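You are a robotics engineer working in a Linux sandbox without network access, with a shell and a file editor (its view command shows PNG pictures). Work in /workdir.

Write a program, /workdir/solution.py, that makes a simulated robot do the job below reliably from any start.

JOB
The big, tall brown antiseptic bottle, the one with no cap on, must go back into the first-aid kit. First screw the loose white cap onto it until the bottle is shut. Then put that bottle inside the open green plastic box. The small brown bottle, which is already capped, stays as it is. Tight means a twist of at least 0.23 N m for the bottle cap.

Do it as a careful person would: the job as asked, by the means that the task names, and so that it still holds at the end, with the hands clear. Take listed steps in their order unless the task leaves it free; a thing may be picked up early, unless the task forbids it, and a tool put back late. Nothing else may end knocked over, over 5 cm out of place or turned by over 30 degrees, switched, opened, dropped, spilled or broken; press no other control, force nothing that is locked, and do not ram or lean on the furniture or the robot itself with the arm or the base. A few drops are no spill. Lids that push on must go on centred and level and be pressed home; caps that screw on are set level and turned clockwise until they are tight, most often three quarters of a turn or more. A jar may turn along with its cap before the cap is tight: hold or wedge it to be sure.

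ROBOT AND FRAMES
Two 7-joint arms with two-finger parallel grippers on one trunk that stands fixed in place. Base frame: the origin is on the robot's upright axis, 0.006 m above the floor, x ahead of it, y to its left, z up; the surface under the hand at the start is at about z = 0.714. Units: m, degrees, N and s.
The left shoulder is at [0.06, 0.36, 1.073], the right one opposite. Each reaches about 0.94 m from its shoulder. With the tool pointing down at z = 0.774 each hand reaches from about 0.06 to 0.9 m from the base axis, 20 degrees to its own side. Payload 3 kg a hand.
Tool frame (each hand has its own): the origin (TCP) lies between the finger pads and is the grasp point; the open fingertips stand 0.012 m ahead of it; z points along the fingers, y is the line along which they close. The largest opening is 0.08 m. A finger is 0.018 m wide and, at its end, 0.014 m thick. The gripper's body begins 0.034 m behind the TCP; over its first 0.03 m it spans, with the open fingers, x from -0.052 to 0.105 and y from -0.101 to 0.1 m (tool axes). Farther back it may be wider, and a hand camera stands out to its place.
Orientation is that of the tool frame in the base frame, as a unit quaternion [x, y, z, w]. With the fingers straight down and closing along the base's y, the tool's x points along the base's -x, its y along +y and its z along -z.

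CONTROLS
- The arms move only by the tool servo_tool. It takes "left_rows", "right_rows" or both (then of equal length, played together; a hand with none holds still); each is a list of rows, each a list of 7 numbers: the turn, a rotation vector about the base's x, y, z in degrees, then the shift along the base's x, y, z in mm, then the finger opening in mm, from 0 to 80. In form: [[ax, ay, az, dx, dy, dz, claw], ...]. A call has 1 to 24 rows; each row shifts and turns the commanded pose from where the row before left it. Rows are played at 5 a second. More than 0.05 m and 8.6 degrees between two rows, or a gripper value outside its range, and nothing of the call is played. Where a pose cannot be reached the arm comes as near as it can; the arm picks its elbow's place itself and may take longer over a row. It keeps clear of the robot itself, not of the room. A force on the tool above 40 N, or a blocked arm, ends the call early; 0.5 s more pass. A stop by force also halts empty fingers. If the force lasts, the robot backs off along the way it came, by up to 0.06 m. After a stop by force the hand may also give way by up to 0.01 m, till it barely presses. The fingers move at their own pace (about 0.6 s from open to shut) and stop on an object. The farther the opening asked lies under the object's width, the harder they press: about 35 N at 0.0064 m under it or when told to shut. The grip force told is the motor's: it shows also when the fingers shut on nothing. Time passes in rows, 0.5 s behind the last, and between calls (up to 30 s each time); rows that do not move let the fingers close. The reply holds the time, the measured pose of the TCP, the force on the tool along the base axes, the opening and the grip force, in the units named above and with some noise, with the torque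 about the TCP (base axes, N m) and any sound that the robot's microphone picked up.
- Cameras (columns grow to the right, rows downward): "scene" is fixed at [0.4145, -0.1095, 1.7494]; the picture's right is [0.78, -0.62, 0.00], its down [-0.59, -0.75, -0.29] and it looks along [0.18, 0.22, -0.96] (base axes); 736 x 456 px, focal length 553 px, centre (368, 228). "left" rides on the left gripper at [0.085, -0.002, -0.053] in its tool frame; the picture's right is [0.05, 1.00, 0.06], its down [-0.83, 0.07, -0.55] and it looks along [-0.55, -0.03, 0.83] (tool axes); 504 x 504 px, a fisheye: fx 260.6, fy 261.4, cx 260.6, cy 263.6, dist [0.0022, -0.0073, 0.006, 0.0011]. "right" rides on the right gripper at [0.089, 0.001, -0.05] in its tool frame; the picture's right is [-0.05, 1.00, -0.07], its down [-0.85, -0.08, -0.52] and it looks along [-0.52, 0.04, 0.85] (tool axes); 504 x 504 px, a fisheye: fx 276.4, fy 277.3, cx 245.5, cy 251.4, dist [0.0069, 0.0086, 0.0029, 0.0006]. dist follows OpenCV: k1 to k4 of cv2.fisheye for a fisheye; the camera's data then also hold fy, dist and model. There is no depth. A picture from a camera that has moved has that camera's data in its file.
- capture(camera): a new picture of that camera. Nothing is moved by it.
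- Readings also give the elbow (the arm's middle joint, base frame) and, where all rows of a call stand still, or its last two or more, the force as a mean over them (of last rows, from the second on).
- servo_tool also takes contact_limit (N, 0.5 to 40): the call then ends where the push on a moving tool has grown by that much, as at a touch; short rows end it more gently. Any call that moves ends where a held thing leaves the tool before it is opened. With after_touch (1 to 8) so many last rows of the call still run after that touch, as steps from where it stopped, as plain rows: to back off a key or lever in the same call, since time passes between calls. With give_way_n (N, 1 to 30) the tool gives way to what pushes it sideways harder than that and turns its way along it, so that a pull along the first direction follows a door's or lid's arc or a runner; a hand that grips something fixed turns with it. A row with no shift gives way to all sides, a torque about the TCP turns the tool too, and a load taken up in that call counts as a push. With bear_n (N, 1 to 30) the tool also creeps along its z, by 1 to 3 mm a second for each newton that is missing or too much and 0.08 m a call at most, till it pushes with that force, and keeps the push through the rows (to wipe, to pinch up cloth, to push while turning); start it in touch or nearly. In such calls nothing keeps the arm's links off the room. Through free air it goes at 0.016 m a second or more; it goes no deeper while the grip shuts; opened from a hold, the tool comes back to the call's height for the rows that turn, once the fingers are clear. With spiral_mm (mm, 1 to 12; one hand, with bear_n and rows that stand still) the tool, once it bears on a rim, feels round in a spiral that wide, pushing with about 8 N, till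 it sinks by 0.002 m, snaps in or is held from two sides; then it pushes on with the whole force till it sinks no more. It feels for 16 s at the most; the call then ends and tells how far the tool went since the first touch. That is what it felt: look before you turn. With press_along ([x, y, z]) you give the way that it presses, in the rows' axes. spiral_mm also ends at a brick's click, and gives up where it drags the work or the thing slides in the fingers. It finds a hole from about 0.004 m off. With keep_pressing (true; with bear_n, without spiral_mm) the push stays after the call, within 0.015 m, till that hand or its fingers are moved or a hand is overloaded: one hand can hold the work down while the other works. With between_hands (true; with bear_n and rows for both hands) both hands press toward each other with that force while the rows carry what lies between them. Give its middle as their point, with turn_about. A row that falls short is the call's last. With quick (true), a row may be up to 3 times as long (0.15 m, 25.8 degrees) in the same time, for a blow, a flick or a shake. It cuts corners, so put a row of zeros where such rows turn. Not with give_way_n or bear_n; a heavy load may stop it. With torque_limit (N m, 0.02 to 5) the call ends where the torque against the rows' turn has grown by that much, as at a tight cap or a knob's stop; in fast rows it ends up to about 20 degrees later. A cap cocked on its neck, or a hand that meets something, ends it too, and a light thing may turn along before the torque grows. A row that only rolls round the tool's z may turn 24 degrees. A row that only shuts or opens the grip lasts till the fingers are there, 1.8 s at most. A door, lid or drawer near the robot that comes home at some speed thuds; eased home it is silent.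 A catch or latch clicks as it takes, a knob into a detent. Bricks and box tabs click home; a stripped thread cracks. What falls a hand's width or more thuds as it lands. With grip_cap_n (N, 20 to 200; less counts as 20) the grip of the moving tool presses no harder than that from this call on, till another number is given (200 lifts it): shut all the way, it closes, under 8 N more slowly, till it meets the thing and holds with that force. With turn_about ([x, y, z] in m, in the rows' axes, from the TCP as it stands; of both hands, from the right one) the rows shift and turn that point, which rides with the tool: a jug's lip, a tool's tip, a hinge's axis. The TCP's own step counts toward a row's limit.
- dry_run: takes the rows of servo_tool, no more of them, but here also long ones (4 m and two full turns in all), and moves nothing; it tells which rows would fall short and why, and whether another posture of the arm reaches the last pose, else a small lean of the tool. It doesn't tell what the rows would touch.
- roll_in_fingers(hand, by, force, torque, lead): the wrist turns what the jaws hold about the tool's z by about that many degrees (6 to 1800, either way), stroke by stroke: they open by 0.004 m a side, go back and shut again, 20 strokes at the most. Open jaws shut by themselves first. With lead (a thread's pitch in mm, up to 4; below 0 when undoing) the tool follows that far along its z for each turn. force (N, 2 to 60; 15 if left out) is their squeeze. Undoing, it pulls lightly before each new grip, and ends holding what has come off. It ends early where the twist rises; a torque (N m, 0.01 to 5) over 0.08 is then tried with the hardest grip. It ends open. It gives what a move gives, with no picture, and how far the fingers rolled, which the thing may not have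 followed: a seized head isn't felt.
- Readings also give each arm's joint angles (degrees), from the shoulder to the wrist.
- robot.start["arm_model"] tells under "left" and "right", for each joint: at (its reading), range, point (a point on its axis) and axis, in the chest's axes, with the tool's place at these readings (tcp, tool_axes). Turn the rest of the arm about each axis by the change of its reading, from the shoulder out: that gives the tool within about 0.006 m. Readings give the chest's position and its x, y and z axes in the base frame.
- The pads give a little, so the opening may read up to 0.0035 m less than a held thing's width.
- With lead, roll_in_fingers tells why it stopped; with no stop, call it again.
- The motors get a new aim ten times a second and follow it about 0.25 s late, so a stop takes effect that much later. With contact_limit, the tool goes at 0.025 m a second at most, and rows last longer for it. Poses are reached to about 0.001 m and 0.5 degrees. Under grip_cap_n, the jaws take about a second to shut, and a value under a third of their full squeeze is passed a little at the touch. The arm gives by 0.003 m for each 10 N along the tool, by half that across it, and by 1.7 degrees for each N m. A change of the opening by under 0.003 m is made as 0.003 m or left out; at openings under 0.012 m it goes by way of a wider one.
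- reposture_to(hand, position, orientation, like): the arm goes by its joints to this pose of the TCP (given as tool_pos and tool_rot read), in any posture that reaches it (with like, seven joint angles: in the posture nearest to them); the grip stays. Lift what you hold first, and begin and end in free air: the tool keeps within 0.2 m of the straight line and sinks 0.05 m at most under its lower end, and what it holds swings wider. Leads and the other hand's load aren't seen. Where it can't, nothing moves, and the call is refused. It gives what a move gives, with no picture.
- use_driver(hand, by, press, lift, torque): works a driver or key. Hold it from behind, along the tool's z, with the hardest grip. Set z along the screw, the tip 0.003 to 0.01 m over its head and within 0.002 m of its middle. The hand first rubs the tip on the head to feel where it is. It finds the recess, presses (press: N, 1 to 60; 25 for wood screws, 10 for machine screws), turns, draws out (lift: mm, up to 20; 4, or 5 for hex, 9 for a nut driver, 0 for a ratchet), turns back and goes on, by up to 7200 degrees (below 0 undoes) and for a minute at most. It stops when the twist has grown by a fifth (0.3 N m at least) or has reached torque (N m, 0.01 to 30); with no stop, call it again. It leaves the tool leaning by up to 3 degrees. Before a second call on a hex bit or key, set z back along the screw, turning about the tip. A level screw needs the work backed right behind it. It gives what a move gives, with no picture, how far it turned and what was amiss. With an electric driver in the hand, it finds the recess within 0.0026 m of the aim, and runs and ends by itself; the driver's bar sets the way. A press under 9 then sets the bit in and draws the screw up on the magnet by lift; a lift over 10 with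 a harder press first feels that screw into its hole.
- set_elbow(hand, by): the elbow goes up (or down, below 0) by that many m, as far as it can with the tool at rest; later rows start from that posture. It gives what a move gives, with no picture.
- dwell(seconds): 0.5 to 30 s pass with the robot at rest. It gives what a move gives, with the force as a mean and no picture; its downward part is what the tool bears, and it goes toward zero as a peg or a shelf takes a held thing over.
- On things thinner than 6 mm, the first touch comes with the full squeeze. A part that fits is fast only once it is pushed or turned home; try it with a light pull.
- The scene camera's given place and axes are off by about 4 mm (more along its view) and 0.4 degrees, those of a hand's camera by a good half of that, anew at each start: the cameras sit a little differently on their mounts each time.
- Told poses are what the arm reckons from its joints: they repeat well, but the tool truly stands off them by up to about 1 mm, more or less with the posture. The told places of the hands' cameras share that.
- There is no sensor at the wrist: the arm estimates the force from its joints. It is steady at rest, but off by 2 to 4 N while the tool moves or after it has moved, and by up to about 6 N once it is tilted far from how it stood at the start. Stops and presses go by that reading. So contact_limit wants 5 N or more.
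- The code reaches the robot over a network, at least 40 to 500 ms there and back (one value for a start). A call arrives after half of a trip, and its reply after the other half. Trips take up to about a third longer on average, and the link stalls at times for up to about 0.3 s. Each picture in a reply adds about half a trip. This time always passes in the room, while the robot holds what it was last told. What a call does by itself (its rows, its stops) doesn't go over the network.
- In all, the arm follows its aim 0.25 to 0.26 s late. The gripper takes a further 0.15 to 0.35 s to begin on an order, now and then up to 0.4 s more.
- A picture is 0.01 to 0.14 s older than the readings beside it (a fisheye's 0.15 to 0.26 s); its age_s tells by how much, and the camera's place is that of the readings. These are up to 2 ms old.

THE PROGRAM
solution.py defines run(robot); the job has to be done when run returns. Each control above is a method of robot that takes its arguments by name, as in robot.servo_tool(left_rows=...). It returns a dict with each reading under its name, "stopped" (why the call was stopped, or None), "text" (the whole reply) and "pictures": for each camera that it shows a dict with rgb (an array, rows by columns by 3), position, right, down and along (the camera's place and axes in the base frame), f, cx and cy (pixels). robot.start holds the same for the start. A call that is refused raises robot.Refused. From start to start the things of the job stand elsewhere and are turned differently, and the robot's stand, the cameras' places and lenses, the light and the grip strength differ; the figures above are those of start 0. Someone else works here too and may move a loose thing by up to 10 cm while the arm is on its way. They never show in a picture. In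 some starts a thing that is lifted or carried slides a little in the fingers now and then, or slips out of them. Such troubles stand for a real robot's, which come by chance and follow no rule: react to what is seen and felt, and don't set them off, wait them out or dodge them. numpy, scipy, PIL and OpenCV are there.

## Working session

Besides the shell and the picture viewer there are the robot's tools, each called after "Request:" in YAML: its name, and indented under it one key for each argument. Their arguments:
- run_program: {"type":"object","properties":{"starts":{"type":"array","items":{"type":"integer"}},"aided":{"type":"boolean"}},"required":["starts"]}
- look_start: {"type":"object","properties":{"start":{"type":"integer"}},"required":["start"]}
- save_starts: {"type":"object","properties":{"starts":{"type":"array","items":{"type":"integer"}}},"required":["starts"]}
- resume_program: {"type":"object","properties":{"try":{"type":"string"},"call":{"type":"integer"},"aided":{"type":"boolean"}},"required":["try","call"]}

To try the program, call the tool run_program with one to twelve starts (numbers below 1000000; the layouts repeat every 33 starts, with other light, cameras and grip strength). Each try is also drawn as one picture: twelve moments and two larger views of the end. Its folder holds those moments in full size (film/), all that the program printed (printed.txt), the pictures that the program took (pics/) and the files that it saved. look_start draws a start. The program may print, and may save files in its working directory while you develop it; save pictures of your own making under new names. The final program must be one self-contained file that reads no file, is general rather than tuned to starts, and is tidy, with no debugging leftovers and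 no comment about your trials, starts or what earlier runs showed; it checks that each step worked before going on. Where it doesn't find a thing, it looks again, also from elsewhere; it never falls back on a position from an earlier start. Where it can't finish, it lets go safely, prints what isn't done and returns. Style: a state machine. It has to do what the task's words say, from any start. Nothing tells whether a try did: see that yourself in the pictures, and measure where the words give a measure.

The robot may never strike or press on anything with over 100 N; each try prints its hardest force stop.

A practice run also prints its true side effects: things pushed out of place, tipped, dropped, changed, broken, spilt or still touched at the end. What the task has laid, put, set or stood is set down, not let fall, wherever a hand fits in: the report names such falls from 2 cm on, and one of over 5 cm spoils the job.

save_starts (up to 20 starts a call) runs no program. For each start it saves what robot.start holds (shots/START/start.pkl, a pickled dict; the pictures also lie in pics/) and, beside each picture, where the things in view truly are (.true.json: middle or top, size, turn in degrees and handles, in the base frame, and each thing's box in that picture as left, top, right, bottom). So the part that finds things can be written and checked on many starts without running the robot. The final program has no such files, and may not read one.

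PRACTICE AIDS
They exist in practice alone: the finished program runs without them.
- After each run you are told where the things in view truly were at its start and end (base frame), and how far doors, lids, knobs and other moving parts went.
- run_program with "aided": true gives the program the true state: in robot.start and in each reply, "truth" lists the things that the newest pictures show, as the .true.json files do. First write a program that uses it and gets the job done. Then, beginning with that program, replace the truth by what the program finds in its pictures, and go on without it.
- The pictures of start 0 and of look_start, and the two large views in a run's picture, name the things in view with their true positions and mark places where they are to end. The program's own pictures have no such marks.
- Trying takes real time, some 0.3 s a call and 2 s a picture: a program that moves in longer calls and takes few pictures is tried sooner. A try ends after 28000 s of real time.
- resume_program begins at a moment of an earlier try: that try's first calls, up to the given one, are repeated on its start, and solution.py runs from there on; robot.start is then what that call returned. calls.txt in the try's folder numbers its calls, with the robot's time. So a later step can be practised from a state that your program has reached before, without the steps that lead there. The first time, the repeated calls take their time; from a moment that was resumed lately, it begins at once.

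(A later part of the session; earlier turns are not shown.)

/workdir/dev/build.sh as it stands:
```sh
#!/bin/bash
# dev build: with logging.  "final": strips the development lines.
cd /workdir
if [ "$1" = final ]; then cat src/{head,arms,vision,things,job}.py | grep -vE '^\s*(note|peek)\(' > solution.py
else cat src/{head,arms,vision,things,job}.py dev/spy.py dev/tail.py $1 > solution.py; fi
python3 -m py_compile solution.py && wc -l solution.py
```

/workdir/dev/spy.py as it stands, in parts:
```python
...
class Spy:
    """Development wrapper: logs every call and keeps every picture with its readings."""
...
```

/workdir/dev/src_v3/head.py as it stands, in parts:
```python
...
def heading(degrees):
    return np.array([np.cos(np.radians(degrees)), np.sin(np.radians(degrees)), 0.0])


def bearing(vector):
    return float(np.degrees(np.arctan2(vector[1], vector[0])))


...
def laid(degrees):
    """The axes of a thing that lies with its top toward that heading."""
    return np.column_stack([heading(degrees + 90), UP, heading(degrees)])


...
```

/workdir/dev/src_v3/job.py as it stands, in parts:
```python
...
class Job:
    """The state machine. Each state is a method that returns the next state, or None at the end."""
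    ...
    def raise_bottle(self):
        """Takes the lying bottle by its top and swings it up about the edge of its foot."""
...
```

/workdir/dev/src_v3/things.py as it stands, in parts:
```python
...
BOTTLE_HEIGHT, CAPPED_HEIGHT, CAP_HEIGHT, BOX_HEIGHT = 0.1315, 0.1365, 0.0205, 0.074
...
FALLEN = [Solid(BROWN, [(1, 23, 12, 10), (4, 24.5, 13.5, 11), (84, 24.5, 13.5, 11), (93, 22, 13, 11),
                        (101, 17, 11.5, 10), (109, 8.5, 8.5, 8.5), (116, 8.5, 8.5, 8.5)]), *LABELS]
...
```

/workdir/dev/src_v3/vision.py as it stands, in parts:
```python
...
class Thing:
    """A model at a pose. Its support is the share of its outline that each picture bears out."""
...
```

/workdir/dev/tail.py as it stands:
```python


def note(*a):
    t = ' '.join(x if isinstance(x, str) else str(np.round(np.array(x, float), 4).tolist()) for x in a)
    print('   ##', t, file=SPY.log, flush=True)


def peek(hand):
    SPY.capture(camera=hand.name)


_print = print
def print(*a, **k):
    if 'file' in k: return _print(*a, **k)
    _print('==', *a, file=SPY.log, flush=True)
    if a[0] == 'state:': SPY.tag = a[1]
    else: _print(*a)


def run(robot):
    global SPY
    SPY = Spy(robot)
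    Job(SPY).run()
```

Request:
run_program:
  starts: [3000,3001,3002,3003,3004,3005,3006,3007,3008,3009,3010,3011]

```text
start 3000: the program ran to its end; ended at 303 s after 216 calls; force stops 0; side effects: none; picture: runs/037_start3000/film.png
truly, at the start (base frame, m): antiseptic bottle middle [0.283, -0.009, 0.796], turned -52.0 degrees; first-aid box middle [0.77, 0.06, 0.767], turned -87.0 degrees; tablet strip middle [0.62, 0.164, 0.732], turned 18.0 degrees; bottle cap middle [0.51, 0.096, 0.74], turned -103.0 degrees; tape spool middle [0.709, 0.196, 0.743], turned -87.0 degrees; bottle cap middle [0.686, 0.099, 0.745], turned 3.0 degrees; short tablet strip middle [0.705, 0.114, 0.748], turned 93.0 degrees; eye drop carton middle [0.749, 0.192, 0.746], turned -89.0 degrees; cotton wool wad middle [0.729, 0.148, 0.738]; tablet strip middle [0.622, -0.084, 0.743], turned -135.0 degrees; plaster pack middle [0.615, -0.076, 0.735], turned -135.0 degrees; antiseptic bottle middle [0.688, 0.056, 0.745], turned 3.0 degrees; cut tablet strip middle [0.719, 0.087, 0.735], turned -87.0 degrees; vitamin strip middle [0.748, 0.045, 0.735], turned -86.0 degrees; cotton bud pouch middle [0.824, 0.19, 0.737]; tube cap middle [0.76, -0.114, 0.741], turned 9.0 degrees
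truly, at the end (base frame, m): antiseptic bottle middle [0.773, 0.095, 0.799], turned -179.0 degrees; first-aid box middle [0.77, 0.06, 0.767], turned -87.0 degrees; bottle cap middle [0.773, 0.095, 0.858], turned 170.0 degrees; tablet strip middle [0.62, 0.164, 0.732], turned 18.0 degrees; tape spool middle [0.709, 0.196, 0.743], turned -87.0 degrees; eye drop carton middle [0.749, 0.192, 0.746], turned -89.0 degrees; short tablet strip middle [0.705, 0.114, 0.748], turned 93.0 degrees; bottle cap middle [0.686, 0.099, 0.745], turned 3.0 degrees; cotton wool wad middle [0.729, 0.148, 0.738]
state: prepare
state: find_box
state: find_table
state: plan
state: find_cap
state: plan
state: find_bottle
state: plan
state: choose_spots
state: plan
state: stand_bottle
state: check_bottle
state: plan
state: hold_bottle
state: measure_mouth
state: pick_cap
state: seat_cap
state: check_seat
state: screw_cap
The cap took a twist of 0.40 N m.
state: check_shut
state: choose_berth
state: pick_bottle
state: stow_bottle
state: check_stowed
state: finish
Done: the bottle is shut and in the box.

start 3001: the program ran to its end; ended at 1502 s after 864 calls; force stops 0; side effects: none; picture: runs/037_start3001/film.png
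truly, at the start (base frame, m): antiseptic bottle middle [0.454, -0.034, 0.786], turned -107.0 degrees; first-aid box middle [0.766, 0.092, 0.757], turned -88.0 degrees; tape spool middle [0.707, 0.229, 0.732], turned -88.0 degrees; tablet strip middle [0.648, 0.204, 0.722], turned 6.0 degrees; eye drop carton middle [0.747, 0.224, 0.735], turned -90.0 degrees; tablet strip middle [0.657, -0.071, 0.733], turned -121.0 degrees; short tablet strip middle [0.702, 0.147, 0.737], turned 91.0 degrees; bottle cap middle [0.682, 0.132, 0.735], turned 2.0 degrees; plaster pack middle [0.648, -0.064, 0.725], turned -121.0 degrees; cotton wool wad middle [0.726, 0.18, 0.728]; bottle cap middle [0.503, 0.122, 0.73], turned -113.0 degrees; antiseptic bottle middle [0.684, 0.089, 0.735], turned 2.0 degrees; cut tablet strip middle [0.715, 0.12, 0.725], turned -88.0 degrees; tube cap middle [0.75, -0.078, 0.73], turned 8.0 degrees; cotton bud pouch middle [0.823, 0.22, 0.727]
truly, at the end (base frame, m): antiseptic bottle middle [0.45, -0.08, 0.786], turned 89.0 degrees; first-aid box middle [0.766, 0.092, 0.757], turned -88.0 degrees; bottle cap middle [0.45, -0.08, 0.845], turned 67.0 degrees; tablet strip middle [0.648, 0.204, 0.722], turned 6.0 degrees; tape spool middle [0.707, 0.229, 0.732], turned -88.0 degrees; eye drop carton middle [0.747, 0.224, 0.735], turned -90.0 degrees; short tablet strip middle [0.702, 0.147, 0.737], turned 91.0 degrees; bottle cap middle [0.682, 0.132, 0.735], turned 2.0 degrees; cotton wool wad middle [0.726, 0.18, 0.728]
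state: prepare
state: find_box
state: find_table
state: plan
state: find_cap
state: plan
state: find_bottle
state: plan
state: choose_spots
state: plan
state: stand_bottle
The load has slipped out of the right hand.
state: check_bottle
state: plan
state: stand_bottle
state: check_bottle
state: plan
state: hold_bottle
state: measure_mouth
state: pick_cap
state: seat_cap
state: check_seat
state: screw_cap
The cap took a twist of 0.41 N m.
state: check_shut
state: choose_berth
state: pick_bottle
state: stow_bottle
The load has slipped out of the left hand.
state: check_bottle
state: plan
state: find_bottle
state: plan
state: fetch_bottle
The load has slipped out of the left hand.
state: find_bottle
state: plan
state: fetch_bottle
state: find_bottle
state: plan
state: raise_bottle
The load has slipped out of the left hand.
state: check_bottle
state: plan
state: find_bottle
state: plan
state: raise_bottle
state: check_bottle
state: plan
state: find_bottle
state: plan
state: raise_bottle
The load has slipped out of the left hand.
state: check_bottle
state: plan
state: find_bottle
state: plan
state: raise_bottle
state: check_bottle
state: plan
state: find_bottle
state: plan
state: raise_bottle
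state: check_bottle
state: plan
state: find_bottle
state: plan
state: raise_bottle
state: check_bottle
state: plan
state: find_bottle
state: plan
state: raise_bottle
state: check_bottle
state: plan
state: find_bottle
state: plan
state: raise_bottle
state: check_bottle
state: plan
state: find_bottle
state: plan
state: raise_bottle
state: check_bottle
state: plan
state: stand_bottle
state: check_bottle
Stopped, as check_bottle keeps failing. Not done: the bottle is not seen in the box.

start 3002: the program ran to its end; ended at 294 s after 205 calls; force stops 0; side effects: none; picture: runs/037_start3002/film.png
truly, at the start (base frame, m): antiseptic bottle middle [0.329, -0.032, 0.794], turned -130.0 degrees; first-aid box middle [0.824, 0.116, 0.765], turned -88.0 degrees; bottle cap middle [0.567, 0.142, 0.739], turned -115.0 degrees; tablet strip middle [0.707, 0.229, 0.731], turned 6.0 degrees; tape spool middle [0.766, 0.254, 0.741], turned -88.0 degrees; bottle cap middle [0.741, 0.157, 0.743], turned 2.0 degrees; short tablet strip middle [0.761, 0.172, 0.747], turned 91.0 degrees; cotton wool wad middle [0.784, 0.198, 0.737]; antiseptic bottle middle [0.742, 0.114, 0.744], turned 2.0 degrees; eye drop carton middle [0.806, 0.249, 0.744], turned -90.0 degrees; cut tablet strip middle [0.774, 0.144, 0.734], turned -88.0 degrees; tablet strip middle [0.714, -0.062, 0.741], turned -65.0 degrees; plaster pack middle [0.705, -0.065, 0.733], turned -66.0 degrees; vitamin strip middle [0.802, 0.102, 0.734], turned -87.0 degrees; medicine spoon middle [0.796, 0.063, 0.735], turned -87.0 degrees; cotton bud pouch middle [0.881, 0.245, 0.736]
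truly, at the end (base frame, m): antiseptic bottle middle [0.83, 0.152, 0.797], turned -179.0 degrees; first-aid box middle [0.824, 0.116, 0.765], turned -88.0 degrees; bottle cap middle [0.83, 0.152, 0.856], turned 155.0 degrees; tablet strip middle [0.707, 0.229, 0.731], turned 6.0 degrees; tape spool middle [0.766, 0.254, 0.741], turned -88.0 degrees; bottle cap middle [0.741, 0.157, 0.743], turned 2.0 degrees; short tablet strip middle [0.761, 0.172, 0.747], turned 91.0 degrees
state: prepare
state: find_box
state: find_table
state: plan
state: find_cap
state: plan
state: find_bottle
state: plan
state: choose_spots
state: plan
state: stand_bottle
state: check_bottle
state: plan
state: hold_bottle
state: measure_mouth
state: pick_cap
state: seat_cap
state: check_seat
state: screw_cap
The cap took a twist of 0.35 N m.
state: check_shut
state: choose_berth
state: pick_bottle
state: stow_bottle
state: check_stowed
state: finish
Done: the bottle is shut and in the box.

start 3003: the program ran to its end; ended at 340 s after 210 calls; force stops 0; side effects: none; picture: runs/037_start3003/film.png
truly, at the start (base frame, m): antiseptic bottle middle [0.471, 0.049, 0.78], turned 180.0 degrees; first-aid box middle [0.862, 0.1, 0.751], turned -89.0 degrees; bottle cap middle [0.594, 0.132, 0.724], turned -101.0 degrees; tablet strip middle [0.732, -0.057, 0.727], turned -90.0 degrees; plaster pack middle [0.722, -0.056, 0.719], turned -90.0 degrees; tablet strip middle [0.714, 0.216, 0.716], turned 5.0 degrees; tube cap middle [0.843, -0.071, 0.724], turned 6.0 degrees; ointment tube middle [0.839, -0.033, 0.719], turned 6.0 degrees; bottle cap middle [0.78, 0.143, 0.729], turned 1.0 degrees; tape spool middle [0.807, 0.239, 0.728], turned -90.0 degrees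; short tablet strip middle [0.8, 0.157, 0.732], turned 90.0 degrees
truly, at the end (base frame, m): antiseptic bottle middle [0.865, 0.134, 0.783], turned -1.0 degrees; first-aid box middle [0.862, 0.1, 0.751], turned -89.0 degrees; tablet strip middle [0.714, 0.216, 0.716], turned 5.0 degrees; bottle cap middle [0.865, 0.134, 0.842], turned 169.0 degrees
state: prepare
state: find_box
state: find_table
state: plan
state: find_cap
state: plan
state: find_bottle
state: plan
state: choose_spots
state: plan
state: stand_bottle
state: check_bottle
state: plan
state: hold_bottle
state: measure_mouth
state: pick_cap
state: seat_cap
state: check_seat
state: screw_cap
The cap took a twist of 0.36 N m.
state: check_shut
state: choose_berth
state: pick_bottle
state: stow_bottle
state: check_stowed
state: finish
Done: the bottle is shut and in the box.

start 3004: the program ran to its end; ended at 1275 s after 657 calls; force stops 0; side effects: none; picture: runs/037_start3004/film.png
truly, at the start (base frame, m): antiseptic bottle middle [0.613, 0.268, 0.783], turned -161.0 degrees; first-aid box middle [0.84, 0.183, 0.754], turned -83.0 degrees; tablet strip middle [0.774, 0.002, 0.73], turned -74.0 degrees; plaster pack middle [0.764, 0.0, 0.722], turned -75.0 degrees; bottle cap middle [0.555, 0.194, 0.727], turned -91.0 degrees; tube cap middle [0.841, 0.012, 0.727], turned 13.0 degrees; ointment tube middle [0.833, 0.048, 0.722], turned 13.0 degrees; antiseptic bottle middle [0.759, 0.174, 0.732], turned 7.0 degrees; crepe bandage middle [0.883, 0.064, 0.738]; medicine spoon middle [0.817, 0.128, 0.723], turned -81.0 degrees; bottle cap middle [0.753, 0.216, 0.732], turned 7.0 degrees; vitamin strip middle [0.82, 0.167, 0.722], turned -82.0 degrees; empty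 foil wrapper middle [0.847, 0.153, 0.726], its own corners [[0.814, 0.155, 0.725], [0.827, 0.127, 0.726], [0.88, 0.15, 0.725], [0.867, 0.179, 0.724]], 100% lying open; tablet strip middle [0.713, 0.285, 0.719], turned 11.0 degrees; cut tablet strip middle [0.787, 0.206, 0.722], turned -83.0 degrees; short tablet strip middle [0.772, 0.233, 0.735], turned 97.0 degrees
truly, at the end (base frame, m): antiseptic bottle middle [0.448, 0.133, 0.732], turned -46.0 degrees; first-aid box middle [0.84, 0.183, 0.754], turned -83.0 degrees; bottle cap middle [0.49, 0.174, 0.732], turned -46.0 degrees; tablet strip middle [0.713, 0.285, 0.719], turned 11.0 degrees; bottle cap middle [0.753, 0.216, 0.732], turned 7.0 degrees; tape spool middle [0.77, 0.315, 0.729], turned -83.0 degrees; short tablet strip middle [0.772, 0.233, 0.735], turned 97.0 degrees
state: prepare
state: find_box
state: find_table
state: plan
state: find_cap
state: plan
state: find_bottle
state: plan
state: choose_spots
state: plan
state: stand_bottle
state: check_bottle
state: plan
state: hold_bottle
state: measure_mouth
state: pick_cap
state: seat_cap
state: check_seat
state: screw_cap
The cap took a twist of 0.34 N m.
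state: check_shut
state: choose_berth
state: pick_bottle
state: stow_bottle
The load has slipped out of the left hand.
state: check_bottle
state: plan
state: find_bottle
state: plan
state: fetch_bottle
state: find_bottle
state: plan
state: raise_bottle
state: check_bottle
state: plan
state: find_bottle
state: plan
state: raise_bottle
state: check_bottle
state: plan
state: find_bottle
state: plan
state: raise_bottle
state: check_bottle
state: plan
state: find_bottle
state: plan
state: raise_bottle
state: check_bottle
state: plan
state: find_bottle
state: plan
state: raise_bottle
The load has slipped out of the left hand.
state: check_bottle
state: plan
state: find_bottle
state: plan
state: raise_bottle
state: check_bottle
state: plan
state: find_bottle
state: plan
state: raise_bottle
state: check_bottle
state: plan
state: find_bottle
state: plan
state: raise_bottle
state: check_bottle
state: plan
state: find_bottle
state: plan
state: raise_bottle
state: check_bottle
state: plan
state: find_bottle
state: plan
state: raise_bottle
state: check_bottle
state: plan
state: find_bottle
Stopped, as find_bottle keeps failing. Not done: the bottle is not seen in the box.

start 3005: the program ran to its end; ended at 1107 s after 631 calls; force stops 0; side effects: none; picture: runs/037_start3005/film.png
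truly, at the start (base frame, m): antiseptic bottle middle [0.464, -0.092, 0.792], turned -167.0 degrees; first-aid box middle [0.775, 0.028, 0.763], turned -90.0 degrees; bottle cap middle [0.499, 0.063, 0.736], turned -46.0 degrees; tablet strip middle [0.663, 0.146, 0.729], turned 3.0 degrees; tablet strip middle [0.646, -0.119, 0.739], turned -79.0 degrees; plaster pack middle [0.636, -0.12, 0.731], turned -79.0 degrees; bottle cap middle [0.694, 0.072, 0.741], turned 0.0 degrees; tape spool middle [0.723, 0.168, 0.74], turned -91.0 degrees; short tablet strip middle [0.714, 0.086, 0.744], turned 89.0 degrees; cotton wool wad middle [0.74, 0.119, 0.735]; antiseptic bottle middle [0.694, 0.029, 0.741], turned 0.0 degrees; tube cap middle [0.754, -0.145, 0.737], turned 5.0 degrees; eye drop carton middle [0.763, 0.161, 0.74], turned -93.0 degrees; cut tablet strip middle [0.726, 0.058, 0.731], turned -90.0 degrees; ointment tube middle [0.75, -0.105, 0.732], turned 5.0 degrees; crepe bandage middle [0.802, -0.096, 0.748]
truly, at the end (base frame, m): antiseptic bottle middle [0.443, 0.074, 0.741], turned -47.0 degrees; first-aid box middle [0.775, 0.028, 0.763], turned -90.0 degrees; bottle cap middle [0.486, 0.114, 0.741], turned -47.0 degrees; tablet strip middle [0.663, 0.146, 0.729], turned 3.0 degrees; tape spool middle [0.723, 0.168, 0.74], turned -91.0 degrees
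state: prepare
state: find_box
state: find_table
state: plan
state: find_cap
state: plan
state: find_bottle
state: plan
state: choose_spots
state: plan
state: stand_bottle
state: check_bottle
state: plan
state: hold_bottle
state: measure_mouth
state: pick_cap
state: seat_cap
state: check_seat
state: screw_cap
The cap took a twist of 0.48 N m.
state: check_shut
state: choose_berth
state: pick_bottle
state: stow_bottle
The load has slipped out of the left hand.
state: check_bottle
state: plan
state: find_bottle
state: plan
state: fetch_bottle
state: find_bottle
state: plan
state: raise_bottle
The load has slipped out of the left hand.
state: check_bottle
state: plan
state: find_bottle
state: plan
state: raise_bottle
The load has slipped out of the left hand.
state: check_bottle
state: plan
state: find_bottle
state: plan
state: raise_bottle
The load has slipped out of the left hand.
state: check_bottle
state: plan
state: find_bottle
state: plan
state: raise_bottle
state: check_bottle
state: plan
state: find_bottle
state: plan
state: raise_bottle
state: check_bottle
state: plan
state: find_bottle
state: plan
state: raise_bottle
state: check_bottle
state: plan
state: find_bottle
state: plan
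state: raise_bottle
state: check_bottle
state: plan
state: find_bottle
state: plan
state: raise_bottle
The load has slipped out of the left hand.
state: check_bottle
state: plan
state: find_bottle
state: plan
state: raise_bottle
The load has slipped out of the left hand.
state: check_bottle
state: plan
state: find_bottle
state: plan
state: raise_bottle
state: check_bottle
state: plan
state: find_bottle
Stopped, as find_bottle keeps failing. Not done: the bottle is not seen in the box.

start 3006: the program ran to its end; ended at 1183 s after 848 calls; force stops 0; side effects: antiseptic big/cap on the floor; picture: runs/037_start3006/film.png
truly, at the start (base frame, m): antiseptic bottle middle [0.573, -0.061, 0.795], turned 99.0 degrees; first-aid box middle [0.82, 0.016, 0.766], turned -85.0 degrees; bottle cap middle [0.555, 0.044, 0.74], turned -31.0 degrees; tablet strip middle [0.696, 0.121, 0.732], turned 9.0 degrees
truly, at the end (base frame, m): antiseptic bottle middle [0.45, -0.154, 0.795], turned 90.0 degrees; first-aid box middle [0.82, 0.016, 0.766], turned -85.0 degrees
state: prepare
state: find_box
state: find_table
state: plan
state: find_cap
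state: plan
state: find_bottle
state: plan
state: choose_spots
state: plan
state: stand_bottle
The load has slipped out of the right hand.
state: check_bottle
state: plan
state: stand_bottle
The load has slipped out of the right hand.
state: check_bottle
state: plan
state: stand_bottle
state: check_bottle
state: plan
state: hold_bottle
state: measure_mouth
state: pick_cap
state: seat_cap
The load has slipped out of the left hand.
state: check_cap
state: plan
state: find_cap
state: find_cap
state: plan
state: clear_cap
state: fetch_cap
state: check_cap
state: plan
state: find_cap
state: find_cap
state: plan
state: clear_cap
state: fetch_cap
state: check_cap
state: plan
state: find_cap
state: find_cap
state: plan
state: clear_cap
state: fetch_cap
state: check_cap
state: plan
state: find_cap
state: find_cap
state: plan
state: clear_cap
state: fetch_cap
state: check_cap
state: plan
state: find_cap
state: find_cap
state: plan
state: clear_cap
state: fetch_cap
state: check_cap
state: plan
state: find_cap
state: find_cap
Stopped, as find_cap keeps failing. Not done: the bottle is neither shut nor in the box.

start 3007: the program ran to its end; ended at 325 s after 212 calls; force stops 0; side effects: none; picture: runs/037_start3007/film.png
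truly, at the start (base frame, m): antiseptic bottle middle [0.714, -0.168, 0.777], turned -14.0 degrees; first-aid box middle [0.841, 0.097, 0.748], turned -94.0 degrees; bottle cap middle [0.57, 0.163, 0.721], turned -44.0 degrees; tablet strip middle [0.737, 0.222, 0.713], turned -1.0 degrees; bottle cap middle [0.763, 0.147, 0.726], turned -4.0 degrees; tablet strip middle [0.729, -0.032, 0.724], turned -82.0 degrees; plaster pack middle [0.718, -0.033, 0.716], turned -82.0 degrees; antiseptic bottle middle [0.76, 0.104, 0.726], turned -4.0 degrees; short tablet strip middle [0.785, 0.159, 0.729], turned 85.0 degrees; tube cap middle [0.808, -0.072, 0.721], turned 1.0 degrees; tape spool middle [0.799, 0.24, 0.725], turned -95.0 degrees; cut tablet strip middle [0.794, 0.13, 0.716], turned -94.0 degrees; cotton wool wad middle [0.81, 0.188, 0.721]; ointment tube middle [0.807, -0.034, 0.716], turned 1.0 degrees
truly, at the end (base frame, m): antiseptic bottle middle [0.848, 0.132, 0.78], turned 174.0 degrees; first-aid box middle [0.841, 0.097, 0.748], turned -94.0 degrees; bottle cap middle [0.848, 0.132, 0.839], turned -140.0 degrees; tablet strip middle [0.737, 0.222, 0.713], turned -1.0 degrees
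state: prepare
state: find_box
state: find_table
state: plan
state: find_cap
state: plan
state: find_bottle
state: plan
state: choose_spots
state: plan
state: stand_bottle
state: check_bottle
state: plan
state: hold_bottle
state: measure_mouth
state: pick_cap
state: seat_cap
state: check_seat
state: screw_cap
The cap took a twist of 0.46 N m.
state: check_shut
state: choose_berth
state: pick_bottle
state: stow_bottle
state: check_stowed
state: finish
Done: the bottle is shut and in the box.

start 3008: the program ran to its end; ended at 385 s after 242 calls; force stops 0; side effects: none; picture: runs/037_start3008/film.png
truly, at the start (base frame, m): antiseptic bottle middle [0.455, 0.11, 0.782], turned 8.0 degrees; first-aid box middle [0.795, 0.06, 0.753], turned -87.0 degrees; bottle cap middle [0.535, 0.078, 0.726], turned -43.0 degrees; tablet strip middle [0.665, -0.075, 0.729], turned -145.0 degrees; plaster pack middle [0.66, -0.067, 0.721], turned -146.0 degrees; antiseptic bottle middle [0.714, 0.056, 0.731], turned 3.0 degrees; bottle cap middle [0.711, 0.099, 0.731], turned 3.0 degrees; ointment tube middle [0.778, -0.074, 0.721], turned 9.0 degrees; short tablet strip middle [0.731, 0.115, 0.733], turned 93.0 degrees; tablet strip middle [0.661, 0.167, 0.718], turned 8.0 degrees; tube cap middle [0.784, -0.113, 0.726], turned 9.0 degrees; medicine spoon middle [0.768, 0.006, 0.722], turned -86.0 degrees; cut tablet strip middle [0.744, 0.087, 0.721], turned -87.0 degrees; vitamin strip middle [0.774, 0.045, 0.721], turned -86.0 degrees
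truly, at the end (base frame, m): antiseptic bottle middle [0.801, 0.094, 0.785], turned 2.0 degrees; first-aid box middle [0.795, 0.06, 0.753], turned -87.0 degrees; bottle cap middle [0.801, 0.094, 0.844], turned -130.0 degrees; tablet strip middle [0.661, 0.167, 0.718], turned 8.0 degrees; tape spool middle [0.735, 0.196, 0.728], turned -87.0 degrees
state: prepare
state: find_box
state: find_table
state: plan
state: find_cap
state: plan
state: find_bottle
state: plan
state: choose_spots
state: plan
state: stand_bottle
state: check_bottle
state: plan
state: hold_bottle
state: measure_mouth
state: pick_cap
state: seat_cap
state: check_seat
state: screw_cap
The cap took a twist of 0.38 N m.
state: check_shut
state: choose_berth
state: pick_bottle
state: stow_bottle
The load has slipped out of the left hand.
state: check_bottle
state: plan
state: choose_berth
state: pick_bottle
state: stow_bottle
state: check_stowed
state: finish
Done: the bottle is shut and in the box.

start 3009: the program ran to its end; ended at 366 s after 218 calls; force stops 0; side effects: none; picture: runs/037_start3009/film.png
truly, at the start (base frame, m): antiseptic bottle middle [0.532, -0.199, 0.792], turned 12.0 degrees; first-aid box middle [0.854, 0.116, 0.763], turned -88.0 degrees; bottle cap middle [0.582, 0.135, 0.736], turned -42.0 degrees; tablet strip middle [0.698, 0.214, 0.728], turned -144.0 degrees; bottle cap middle [0.77, 0.156, 0.741], turned 3.0 degrees; short tablet strip middle [0.79, 0.171, 0.744], turned 92.0 degrees; antiseptic bottle middle [0.772, 0.113, 0.741], turned 3.0 degrees; tape spool middle [0.795, 0.253, 0.739], turned -88.0 degrees; cut tablet strip middle [0.803, 0.143, 0.731], turned -87.0 degrees; cotton wool wad middle [0.814, 0.204, 0.734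]; eye drop carton middle [0.835, 0.248, 0.742], turned -90.0 degrees; tablet strip middle [0.727, -0.029, 0.739], turned -93.0 degrees; plaster pack middle [0.717, -0.027, 0.731], turned -93.0 degrees; vitamin strip middle [0.832, 0.101, 0.732], turned -87.0 degrees; medicine spoon middle [0.826, 0.062, 0.732], turned -86.0 degrees; empty foil wrapper middle [0.858, 0.085, 0.735], its own corners [[0.826, 0.09, 0.735], [0.836, 0.061, 0.735], [0.891, 0.079, 0.734], [0.88, 0.109, 0.734]], 100% lying open
truly, at the end (base frame, m): antiseptic bottle middle [0.86, 0.15, 0.795], turned 0.0 degrees; first-aid box middle [0.854, 0.116, 0.763], turned -88.0 degrees; tablet strip middle [0.698, 0.214, 0.728], turned -144.0 degrees; bottle cap middle [0.86, 0.15, 0.854], turned -132.0 degrees
state: prepare
state: find_box
state: find_table
state: plan
state: find_cap
state: plan
state: find_bottle
state: plan
state: choose_spots
state: plan
state: stand_bottle
state: check_bottle
state: plan
state: hold_bottle
state: measure_mouth
state: pick_cap
state: seat_cap
state: check_seat
state: screw_cap
The cap took a twist of 0.37 N m.
state: check_shut
state: choose_berth
state: pick_bottle
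state: stow_bottle
state: check_stowed
state: finish
Done: the bottle is shut and in the box.

start 3010: the program ran to its end; ended at 304 s after 210 calls; force stops 0; side effects: none; picture: runs/037_start3010/film.png
truly, at the start (base frame, m): antiseptic bottle middle [0.452, -0.258, 0.786], turned -56.0 degrees; first-aid box middle [0.811, 0.039, 0.757], turned -87.0 degrees; bottle cap middle [0.529, 0.075, 0.73], turned -47.0 degrees; plaster pack middle [0.661, -0.072, 0.725], turned -108.0 degrees; tablet strip middle [0.671, -0.076, 0.733], turned -107.0 degrees
truly, at the end (base frame, m): antiseptic bottle middle [0.813, 0.071, 0.789], turned -179.0 degrees; first-aid box middle [0.811, 0.039, 0.757], turned -87.0 degrees; bottle cap middle [0.813, 0.071, 0.848], turned -134.0 degrees; tablet strip middle [0.693, 0.15, 0.722], turned 6.0 degrees
state: prepare
state: find_box
state: find_table
state: plan
state: find_cap
state: plan
state: find_bottle
state: plan
state: choose_spots
state: plan
state: stand_bottle
state: check_bottle
state: plan
state: hold_bottle
state: measure_mouth
state: pick_cap
state: seat_cap
state: check_seat
state: screw_cap
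The cap took a twist of 0.34 N m.
state: check_shut
state: choose_berth
state: pick_bottle
state: stow_bottle
state: check_stowed
state: finish
Done: the bottle is shut and in the box.

start 3011: the program ran to its end; ended at 364 s after 216 calls; force stops 0; side effects: none; picture: runs/037_start3011/film.png
truly, at the start (base frame, m): antiseptic bottle middle [0.41, 0.013, 0.779], turned -161.0 degrees; first-aid box middle [0.797, 0.121, 0.75], turned -83.0 degrees; tablet strip middle [0.69, -0.061, 0.727], turned -53.0 degrees; plaster pack middle [0.682, -0.066, 0.719], turned -53.0 degrees; bottle cap middle [0.524, 0.12, 0.724], turned -102.0 degrees
truly, at the end (base frame, m): antiseptic bottle middle [0.801, 0.155, 0.782], turned -176.0 degrees; first-aid box middle [0.797, 0.121, 0.75], turned -83.0 degrees; bottle cap middle [0.801, 0.155, 0.841], turned 173.0 degrees; tablet strip middle [0.671, 0.223, 0.716], turned 11.0 degrees; tape spool middle [0.727, 0.253, 0.726], turned -83.0 degrees; bottle cap middle [0.711, 0.154, 0.728], turned 7.0 degrees; short tablet strip middle [0.729, 0.171, 0.731], turned 96.0 degrees; eye drop carton middle [0.768, 0.251, 0.729], turned -86.0 degrees; cotton wool wad middle [0.749, 0.205, 0.723]
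state: prepare
state: find_box
state: find_table
state: plan
state: find_cap
state: plan
state: find_bottle
state: plan
state: choose_spots
state: plan
state: stand_bottle
state: check_bottle
state: plan
state: hold_bottle
state: measure_mouth
state: pick_cap
state: seat_cap
state: check_seat
state: screw_cap
The cap took a twist of 0.46 N m.
state: check_shut
state: choose_berth
state: pick_bottle
state: stow_bottle
state: check_stowed
state: finish
Done: the bottle is shut and in the box.
```

```bash
cd /workdir; ls runs/037_start3004 runs/037_start3004/film; ls runs/037_start3004/pics | wc -l; ls runs/037_start3004/pics | tail -8; cat runs/037_start3004/pics/$(ls runs/037_start3004/pics | grep json | tail -2 | head -1) | head -50 | tr -d ' \n'; echo; sed -n 185,330p runs/037_start3004/calls.txt | awk '{printf "%s:%s:%s ", $1,$2,substr($4,1,3)}'
```

```text
runs/037_start3004:
calls.txt
film
film.png
pics
printed.txt
solution.py

runs/037_start3004/film:
00_0s.png
01_41s.png
02_100s.png
03_161s.png
04_255s.png
05_394s.png
06_564s.png
07_687s.png
08_787s.png
09_939s.png
10_1167s.png
11_1275s.png
258
707_left.json
707_left.png
711_left.json
711_left.png
713_right.json
713_right.png
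714_scene.json
714_scene.png
{"position":[0.5633,-0.4449,1.1695],"right":[-0.9975,-0.005,0.0697],"down":[0.031,0.8628,0.5045],"along":[-0.0627,0.5055,-0.8605],"f":243.5,"cx":256.9,"cy":255.7,"fy":244.3,"dist":[0.0294,0.0046,0.006,0.0007],"model":"fisheye","age_s":0.181}
185:349.0:ser 186:351.2:ser 187:352.8:ser 188:354.6:ser 189:356.8:ser 190:358.3:dwe 191:358.8:cap 192:361.4:ser 193:362.9:dwe 194:363.4:cap 195:364.9:ser 196:367.7:ser 197:369.2:dwe 198:369.6:cap 199:371.4:dwe 200:372.0:cap 201:372.7:cap 202:381.5:ser 203:382.9:ser 204:384.4:dwe 205:385.0:cap 206:389.0:ser 207:390.5:dwe 208:391.0:cap 209:394.4:ser 210:395.9:dwe 211:396.5:cap 212:400.0:dry 213:405.4:ser 214:406.8:ser 215:409.2:ser 216:410.8:ser 217:412.7:ser 218:414.4:ser 219:416.3:ser 220:422.1:ser 221:423.9:ser 222:425.1:ser 223:426.6:ser 224:431.0:ser 225:432.6:ser 226:434.6:ser 227:435.8:ser 228:438.5:ser 229:441.0:ser 230:442.5:dwe 231:443.0:cap 232:444.9:dwe 233:445.4:cap 234:446.1:cap 235:454.5:ser 236:455.9:ser 237:457.4:dwe 238:458.0:cap 239:461.3:ser 240:462.9:dwe 241:463.4:cap 242:466.6:ser 243:468.2:dwe 244:468.7:cap 245:472.9:ser 246:477.2:ser 247:479.0:ser 248:480.4:ser 249:482.7:ser 250:484.3:ser 251:486.7:ser 252:488.5:ser 253:489.9:ser 254:491.4:ser 255:492.9:ser 256:494.3:ser 257:495.8:ser 258:497.5:ser 259:501.1:ser 260:503.3:ser 261:507.6:ser 262:509.7:ser 263:511.7:ser 264:513.5:ser 265:516.3:ser 266:517.9:dwe 267:518.4:cap 268:521.0:ser 269:522.6:dwe 270:523.1:cap 271:524.6:ser 272:527.1:ser 273:528.6:dwe 274:529.1:cap 275:530.9:dwe 276:531.4:cap 277:532.2:cap 278:540.7:ser 279:542.3:ser 280:543.8:dwe 281:544.4:cap 282:547.6:ser 283:549.2:dwe 284:549.7:cap 285:553.1:ser 286:554.6:dwe 287:555.1:cap 288:559.4:ser 289:563.7:ser 290:565.6:ser 291:567.5:ser 292:569.8:ser 293:571.4:ser 294:573.8:ser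 295:575.5:ser 296:577.0:ser 297:578.6:ser 298:580.2:ser 299:581.7:ser 300:583.1:ser 301:584.7:ser 302:588.2:ser 303:590.4:ser 304:594.6:ser 305:596.3:ser 306:598.1:ser 307:599.9:ser 308:602.4:ser 309:603.9:dwe 310:604.4:cap 311:606.9:ser 312:608.4:dwe 313:608.8:cap 314:610.4:ser 315:613.0:ser 316:614.5:dwe 317:615.0:cap 318:616.8:dwe 319:617.3:cap 320:618.1:cap 321:625.9:ser 322:627.4:ser 323:628.9:dwe 324:629.4:cap 325:632.8:ser 326:634.3:dwe 327:634.8:cap 328:638.1:ser 329:639.7:dwe 330:640.2:cap 
```

View /workdir/runs/037_start3004/film.png

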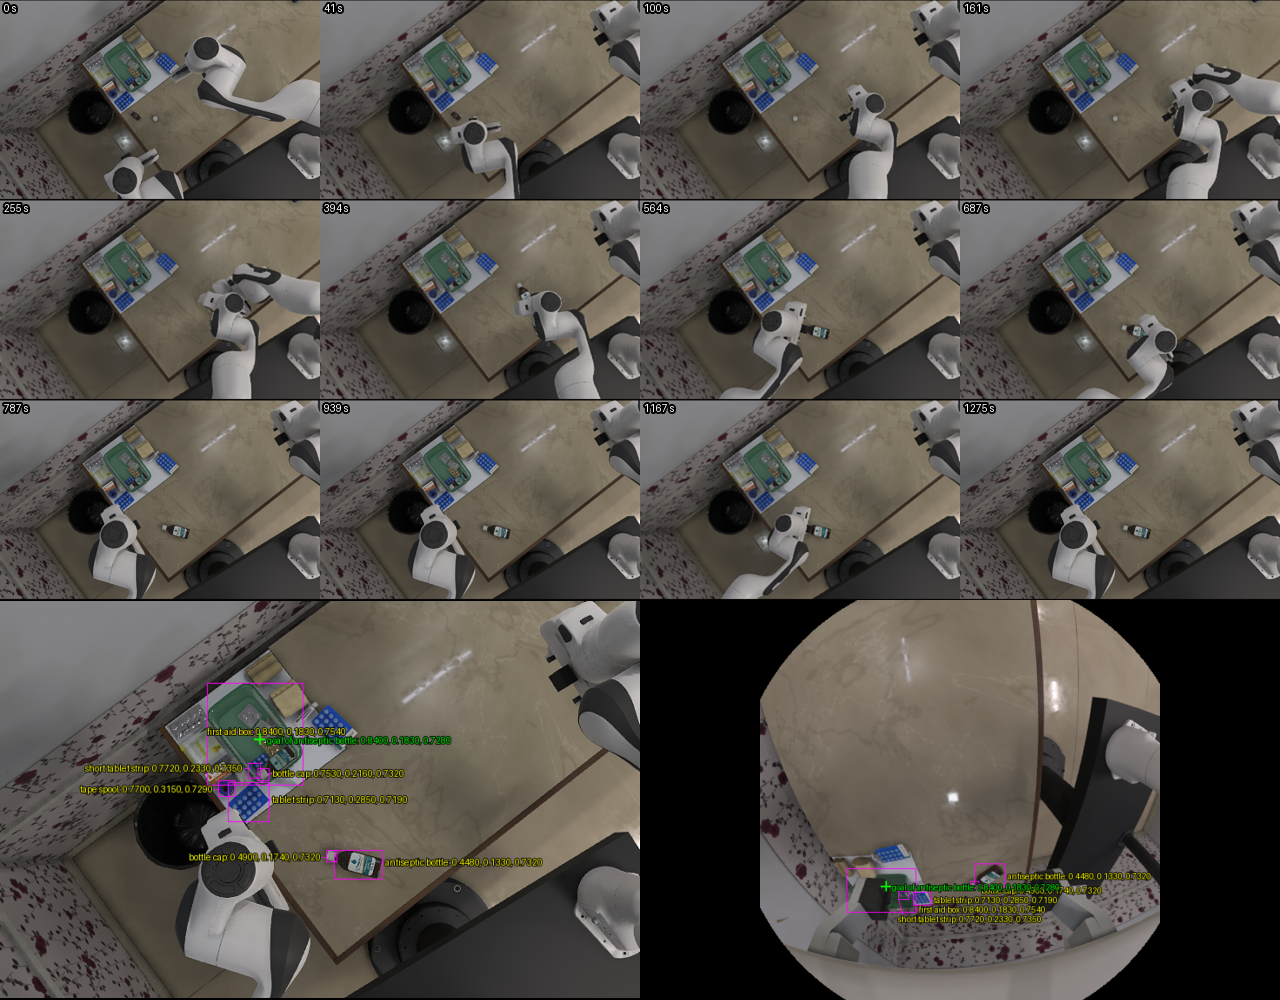

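```bash
cd /workdir && cat dev/kin.py | head -40; cat > dev/raise.py <<'P'


def run(robot):
    global SPY
    SPY = Spy(robot)
    j = Job(SPY); h = j.left
    j.shut = True; j.table = TABLE
    SPY.capture(camera='left')
    b = [t for t in SPY.last['truth'] if t['name'] == 'antiseptic bottle' and t['centre'][0] < .6][0]
    c = [t for t in SPY.last['truth'] if t['name'] == 'bottle cap' and t['centre'][0] < .6][0]
    way = bearing(np.subtract(c['centre'], b['centre']))
    j.bottle = Thing(FALLEN, np.array(c['centre']) - heading(way) * (CAPPED_HEIGHT - 0.0102), laid(way))
    j.raise_bottle()
TABLE = 0.7165
P
dev/build.sh dev/raise.py
```

```text
import numpy as np,pickle
from scipy.spatial.transform import Rotation as Rot
from scipy.optimize import least_squares
st=pickle.load(open('/workdir/shots/0/start.pkl','rb'))
CH=np.array(st['chest position'])
def fk(hand,q,full=False):
    m=st['arm_model'][hand]
    R=np.eye(3);t=np.zeros(3);pts=[]
    for i in range(7):
        p=np.array(m['point'][i]);a=np.array(m['axis'][i]);a/=np.linalg.norm(a)
        pts.append(R@p+t+CH)
        r=Rot.from_rotvec(a*np.radians(q[i]-m['at'][i])).as_matrix()
        t=t+R@(p-r@p);R=R@r
    P=R@np.array(m['tcp'])+t+CH; T=R@np.array(m['tool_axes']).T
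    return (P,T,np.array(pts)) if full else (P,T)
def ik(hand,P,T,q0,w=1e-4):
    rg=np.array(st['arm_model'][hand]['range'])
    def f(q):
        p,t=fk(hand,q)
        return np.r_[(p-P)*10,Rot.from_matrix(t@T.T).as_rotvec(),w*(q-q0)]
    r=least_squares(f,np.clip(q0,rg[:,0]+1,rg[:,1]-1),bounds=(rg[:,0],rg[:,1]),max_nfev=60)
    e=f(r.x)
    return r.x,np.linalg.norm(e[:3])*100,np.degrees(np.linalg.norm(e[3:6]))
def aim(az,tilt):
    """tool z leans by tilt from down toward azimuth az; the camera (tool x) is on the az side / on top"""
    a,t=np.radians([az,tilt]);h=np.array([np.cos(a),np.sin(a),0]);u=np.array([0,0,1.])
    z=h*np.sin(t)-u*np.cos(t);x=h*np.cos(t)+u*np.sin(t)
    return np.c_[x,np.cross(z,x),z]
if __name__=='__main__':
    np.set_printoptions(precision=3,suppress=True,linewidth=200)
    rng=np.random.default_rng(0)
    for az in (60,90,120):
        print('az',az)
        for k in range(8):
            q0=np.array([0,20,0,110,0,60,0.])+rng.normal(0,1,7)*[20,10,20,10,80,30,100]
            q,e,a=ik('right',np.array([.45,-.05,.76]),aim(az,80),q0)
            if e<1 and a<1: print(q.round(),fk('right',q,True)[2][[3,4]].ravel())
    for tilt in (30,40,45,50,55,60):
        q,e,a=ik('left',np.array([.898,.027,.845]),aim(-21.6,tilt),np.array([20,70,0,50,0,20,-180.]))
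        print(tilt,q.round(),e,a)
1327 solution.py
```

Request:
resume_program:
  try: "037_start3004"
  call: 244
  aided: true

```text
start 3004: the program ran to its end; ended at 510 s after 20 calls; force stops 0; side effects: none; picture: runs/038_start3004/film.png
truly, at the start (base frame, m): antiseptic bottle middle [0.613, 0.268, 0.783], turned -161.0 degrees; first-aid box middle [0.84, 0.183, 0.754], turned -83.0 degrees; tablet strip middle [0.774, 0.002, 0.73], turned -74.0 degrees; plaster pack middle [0.764, 0.0, 0.722], turned -75.0 degrees; bottle cap middle [0.555, 0.194, 0.727], turned -91.0 degrees; tube cap middle [0.841, 0.012, 0.727], turned 13.0 degrees; ointment tube middle [0.833, 0.048, 0.722], turned 13.0 degrees; antiseptic bottle middle [0.759, 0.174, 0.732], turned 7.0 degrees; crepe bandage middle [0.883, 0.064, 0.738]; medicine spoon middle [0.817, 0.128, 0.723], turned -81.0 degrees; bottle cap middle [0.753, 0.216, 0.732], turned 7.0 degrees; vitamin strip middle [0.82, 0.167, 0.722], turned -82.0 degrees; empty foil wrapper middle [0.847, 0.153, 0.726], its own corners [[0.814, 0.155, 0.725], [0.827, 0.127, 0.726], [0.88, 0.15, 0.725], [0.867, 0.179, 0.724]], 100% lying open; tablet strip middle [0.713, 0.285, 0.719], turned 11.0 degrees; cut tablet strip middle [0.787, 0.206, 0.722], turned -83.0 degrees; short tablet strip middle [0.772, 0.233, 0.735], turned 97.0 degrees
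truly, at the end (base frame, m): antiseptic bottle middle [0.45, 0.138, 0.732], turned -45.0 degrees; first-aid box middle [0.84, 0.183, 0.754], turned -83.0 degrees; bottle cap middle [0.492, 0.179, 0.732], turned -45.0 degrees; tablet strip middle [0.713, 0.285, 0.719], turned 11.0 degrees; bottle cap middle [0.753, 0.216, 0.732], turned 7.0 degrees; antiseptic bottle middle [0.759, 0.174, 0.732], turned 7.0 degrees; short tablet strip middle [0.772, 0.233, 0.735], turned 97.0 degrees; cut tablet strip middle [0.787, 0.206, 0.722], turned -83.0 degrees; tape spool middle [0.77, 0.315, 0.729], turned -83.0 degrees; cotton wool wad middle [0.791, 0.261, 0.725]; vitamin strip middle [0.82, 0.167, 0.722], turned -82.0 degrees; medicine spoon middle [0.817, 0.128, 0.723], turned -81.0 degrees; plaster pack middle [0.764, 0.0, 0.722], turned -75.0 degrees; eye drop carton middle [0.81, 0.313, 0.732], turned -85.0 degrees; tablet strip middle [0.774, 0.002, 0.73], turned -74.0 degrees; empty foil wrapper middle [0.847, 0.153, 0.726], its own corners [[0.814, 0.155, 0.725], [0.827, 0.127, 0.726], [0.88, 0.15, 0.725], [0.867, 0.179, 0.724]], 100% lying open
```

```bash
cd /workdir && grep -v dwell runs/038_start3004/log.txt | cut -c1-330; echo; awk '/state: raise_bottle/{p=1} p' runs/021_start2010/log.txt | head -20 | cut -c1-200
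```

```text
1 capture 1 left  [('ant', [0.45, 0.138, 0.732], -45.0, 90), ('bot', [0.492, 0.18, 0.732], -45.0, 90)]
2 471.2 servo l {} [0.3905, 0.1534, 0.9465] F [0.3, 0.2, -1.3] Tz 0.07 0.08 w 0.0797 0.1 q [68, -19, -38, 155, -18, 40, 25] 
3 475.4 servo l {} [0.5078, 0.1963, 0.9465] F [-0.2, 2.8, -0.9] Tz 0.18 0.11 w 0.0797 0.1 q [111, -36, -94, 132, -22, 56, -101] 
4 477.2 servo l {} [0.5084, 0.1961, 0.8095] F [-0.5, 1.2, -0.5] Tz 0.0 0.13 w 0.0797 0.1 q [130, -45, -119, 132, -35, 42, -98] 
5 478.6 servo l {} [0.4982, 0.1865, 0.7615] F [-0.9, 0.3, -0.5] Tz 0.08 0.09 w 0.0526 0.0 q [136, -49, -127, 131, -39, 36, -95] 
6 481.1 servo l {'contact': 12} [0.4912, 0.1788, 0.734] F [0.5, 0.2, 0.6] Tz -0.05 0.08 w 0.0526 0.0 q [140, -51, -131, 130, -42, 33, -93] 
7 482.8 servo l {'grip_ca': 200} [0.4912, 0.179, 0.7341] F [0.4, 0.2, 0.6] Tz -0.06 0.09 w 0.0328 0.0 q [140, -51, -131, 130, -42, 33, -93] 
8 485.1 servo l {'grip_ca': 20} [0.4911, 0.1791, 0.7341] F [0.5, 0.2, 0.5] Tz -0.05 0.08 w 0.0227 17.1 q [140, -51, -131, 130, -42, 33, -93] 
9 486.8 servo l {'grip_ca': 200} [0.4911, 0.1791, 0.7341] F [0.3, 0.3, 0.5] Tz -0.04 0.09 w 0.0225 27.2 q [140, -51, -131, 130, -42, 33, -93] 
10 488.2 servo l {} [0.4849, 0.1736, 0.768] F [0.1, 2.4, -1.3] Tz -0.01 0.1 w 0.0225 27.1 q [145, -39, -131, 136, -56, 29, -75] 
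11 489.7 servo l {} [0.4737, 0.1617, 0.7966] F [0.9, 1.6, -2.0] Tz 0.17 -0.01 w 0.0225 27.7 q [148, -32, -127, 139, -71, 35, -54] 
12 491.1 servo l {} [0.4563, 0.1449, 0.8197] F [-0.9, 1.3, -0.9] Tz 0.01 0.09 w 0.0225 27.5 q [151, -29, -120, 141, -79, 49, -39] 
13 492.5 servo l {} [0.4362, 0.1247, 0.8365] F [-0.6, 1.8, -1.0] Tz 0.01 0.11 w 0.0225 28.1 q [158, -31, -115, 141, -84, 68, -28] 
14 494.0 servo l {} [0.4138, 0.1022, 0.8441] F [-1.8, 0.9, -0.5] Tz -0.12 0.15 w 0.0225 27.8 q [163, -50, -108, 138, -93, 101, -20] 
15 495.7 servo l {} [0.3947, 0.0826, 0.8444] F [-2.0, 1.7, -0.9] Tz -0.18 0.02 w 0.0225 27.2 q [163, -98, -99, 137, -132, 154, -31] ['left hand out of reach, approached as far as the arm can: row 2 (row 2: joint 1, 2 at its end (1 is at the shoulder); short by 0.006 m and 2.0 degrees']
16 499.1 servo l {} [0.4912, 0.1792, 0.8446] F [-1.1, 1.4, -1.2] Tz -0.02 0.06 w 0.0225 27.6 q [113, -86, -96, 131, -72, 75, -73] 
17 501.4 servo l {} [0.4913, 0.1793, 0.7631] F [0.6, 1.2, -0.6] Tz 0.05 0.1 w 0.0225 27.0 q [118, -82, -109, 129, -75, 63, -76] 
18 505.6 servo l {'contact': 8} [0.491, 0.1792, 0.7343] F [0.4, 1.6, 3.5] Tz -0.03 0.1 w 0.0225 27.0 q [119, -83, -112, 127, -77, 61, -76] 
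19 508.0 servo l {'grip_ca': 200} [0.491, 0.1792, 0.7344] F [1.2, 0.6, -0.5] Tz 0.01 0.1 w 0.0465 0.1 q [119, -83, -112, 127, -77, 61, -76] 
20 509.9 servo l {} [0.5056, 0.1945, 0.7886] F [-1.2, 0.9, -1.0] Tz -0.02 0.06 w 0.0465 0.1 q [116, -80, -106, 128, -71, 65, -79] 

== state: raise_bottle
138 566.0 servo l {} [0.3973, 0.1219, 0.9598] F [0.5, 1.5, -1.2] Tz -0.07 0.02 w 0.0795 0.1 q [13, -14, 23, 151, 7, 41, 8] 
139 570.6 servo l {} [0.5166, 0.1654, 0.959] F [0.8, 0.9, -0.1] Tz -0.03 -0.04 w 0.0795 0.0 q [18, 4, 0, 129, 21, 57, -131] 
140 572.0 servo l {} [0.5167, 0.1659, 0.8222] F [0.5, 2.8, 1.6] Tz -0.05 -0.06 w 0.0795 0.1 q [16, 21, 2, 130, 27, 40, -139] 
141 573.5 servo l {} [0.507, 0.1559, 0.7749] F [0.9, 3.1, 0.5] Tz -0.05 -0.11 w 0.0525 0.1 q [16, 27, 4, 130, 29, 34, -141] 
142 575.4 servo l {'contact': 12} [0.4998, 0.1481, 0.7463] F [0.8, 2.5, 1.8] Tz 0.0 0.02 w 0.0525 0.1 q [18, 31, 4, 129, 32, 31, -143] 
143 576.4 servo l {'grip_ca': 200} [0.4998, 0.1482, 0.7463] F [0.9, 2.5, 1.8] Tz 0.01 0.01 w 0.0325 0.0 q [18, 31, 4, 129, 32, 31, -143] 
144 578.0 servo l {'grip_ca': 20} [0.4998, 0.1481, 0.7463] F [0.9, 2.5, 1.7] Tz 0.01 0.02 w 0.0225 20.7 q [18, 31, 4, 129, 32, 31, -143] 
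145 578.8 servo l {'grip_ca': 200} [0.4998, 0.1481, 0.7463] F [0.9, 2.4, 1.8] Tz 0.01 0.03 w 0.0222 34.5 q [18, 31, 4, 129, 32, 31, -143] 
146 579.9 servo l {} [0.4935, 0.1428, 0.7804] F [1.6, 1.3, -1.9] Tz -0.01 -0.05 w 0.0222 34.2 q [32, 24, -4, 137, 19, 21, -126] 
147 580.9 servo l {} [0.4824, 0.1315, 0.8089] F [1.3, 2.0, -0.5] Tz -0.08 0.03 w 0.0222 34.6 q [56, 20, -25, 142, -2, 17, -99] 
148 581.9 servo l {} [0.4653, 0.1154, 0.8318] F [2.0, 0.8, 0.3] Tz 0.09 -0.07 w 0.0222 34.6 q [87, 22, -49, 143, -22, 19, -74] 
149 583.0 servo l {} [0.4445, 0.0948, 0.8487] F [1.3, 0.0, -2.6] Tz 0.08 0.06 w 0.0222 34.1 q [107, 28, -61, 142, -32, 28, -58] 
150 584.0 servo l {} [0.4215, 0.072, 0.8578] F [2.1, 0.3, -0.8] Tz 0.21 -0.02 w 0.0222 34.5 q [117, 36, -62, 139, -34, 40, -48] 
151 585.1 servo l {} [0.398, 0.049, 0.8574] F [2.4, -0.1, -0.8] Tz 0.18 0.1 w 0.0222 35.0 q [123, 47, -58, 133, -32, 52, -44] 
152 585.9 servo l {} [0.3979, 0.0489, 0.8573] F [2.1, -0.4, -1.4] Tz 0.15 0.09 w 0.0222 34.2 q [123, 47, -58, 133, -32, 52, -44] 
153 586.9 servo l {'contact': 8} [0.3978, 0.0487, 0.8536] F [2.8, -0.3, -0.5] Tz 0.29 0.09 w 0.0222 34.6 q [122, 47, -58, 133, -31, 51, -43] 
154 587.9 servo l {'grip_ca': 200} [0.3979, 0.0487, 0.8537] F [2.7, -0.4, 0.5] Tz 0.29 0.08 w 0.0462 0.0 q [122, 47, -58, 133, -31, 51, -43] 
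155 589.3 servo l {} [0.3578, 0.0091, 0.8743] F [2.7, -0.8, 0.0] Tz 0.28 0.09 w 0.0462 0.0 q [126, 44, -56, 129, -29, 60, -44] 
== state: check_bottle
```

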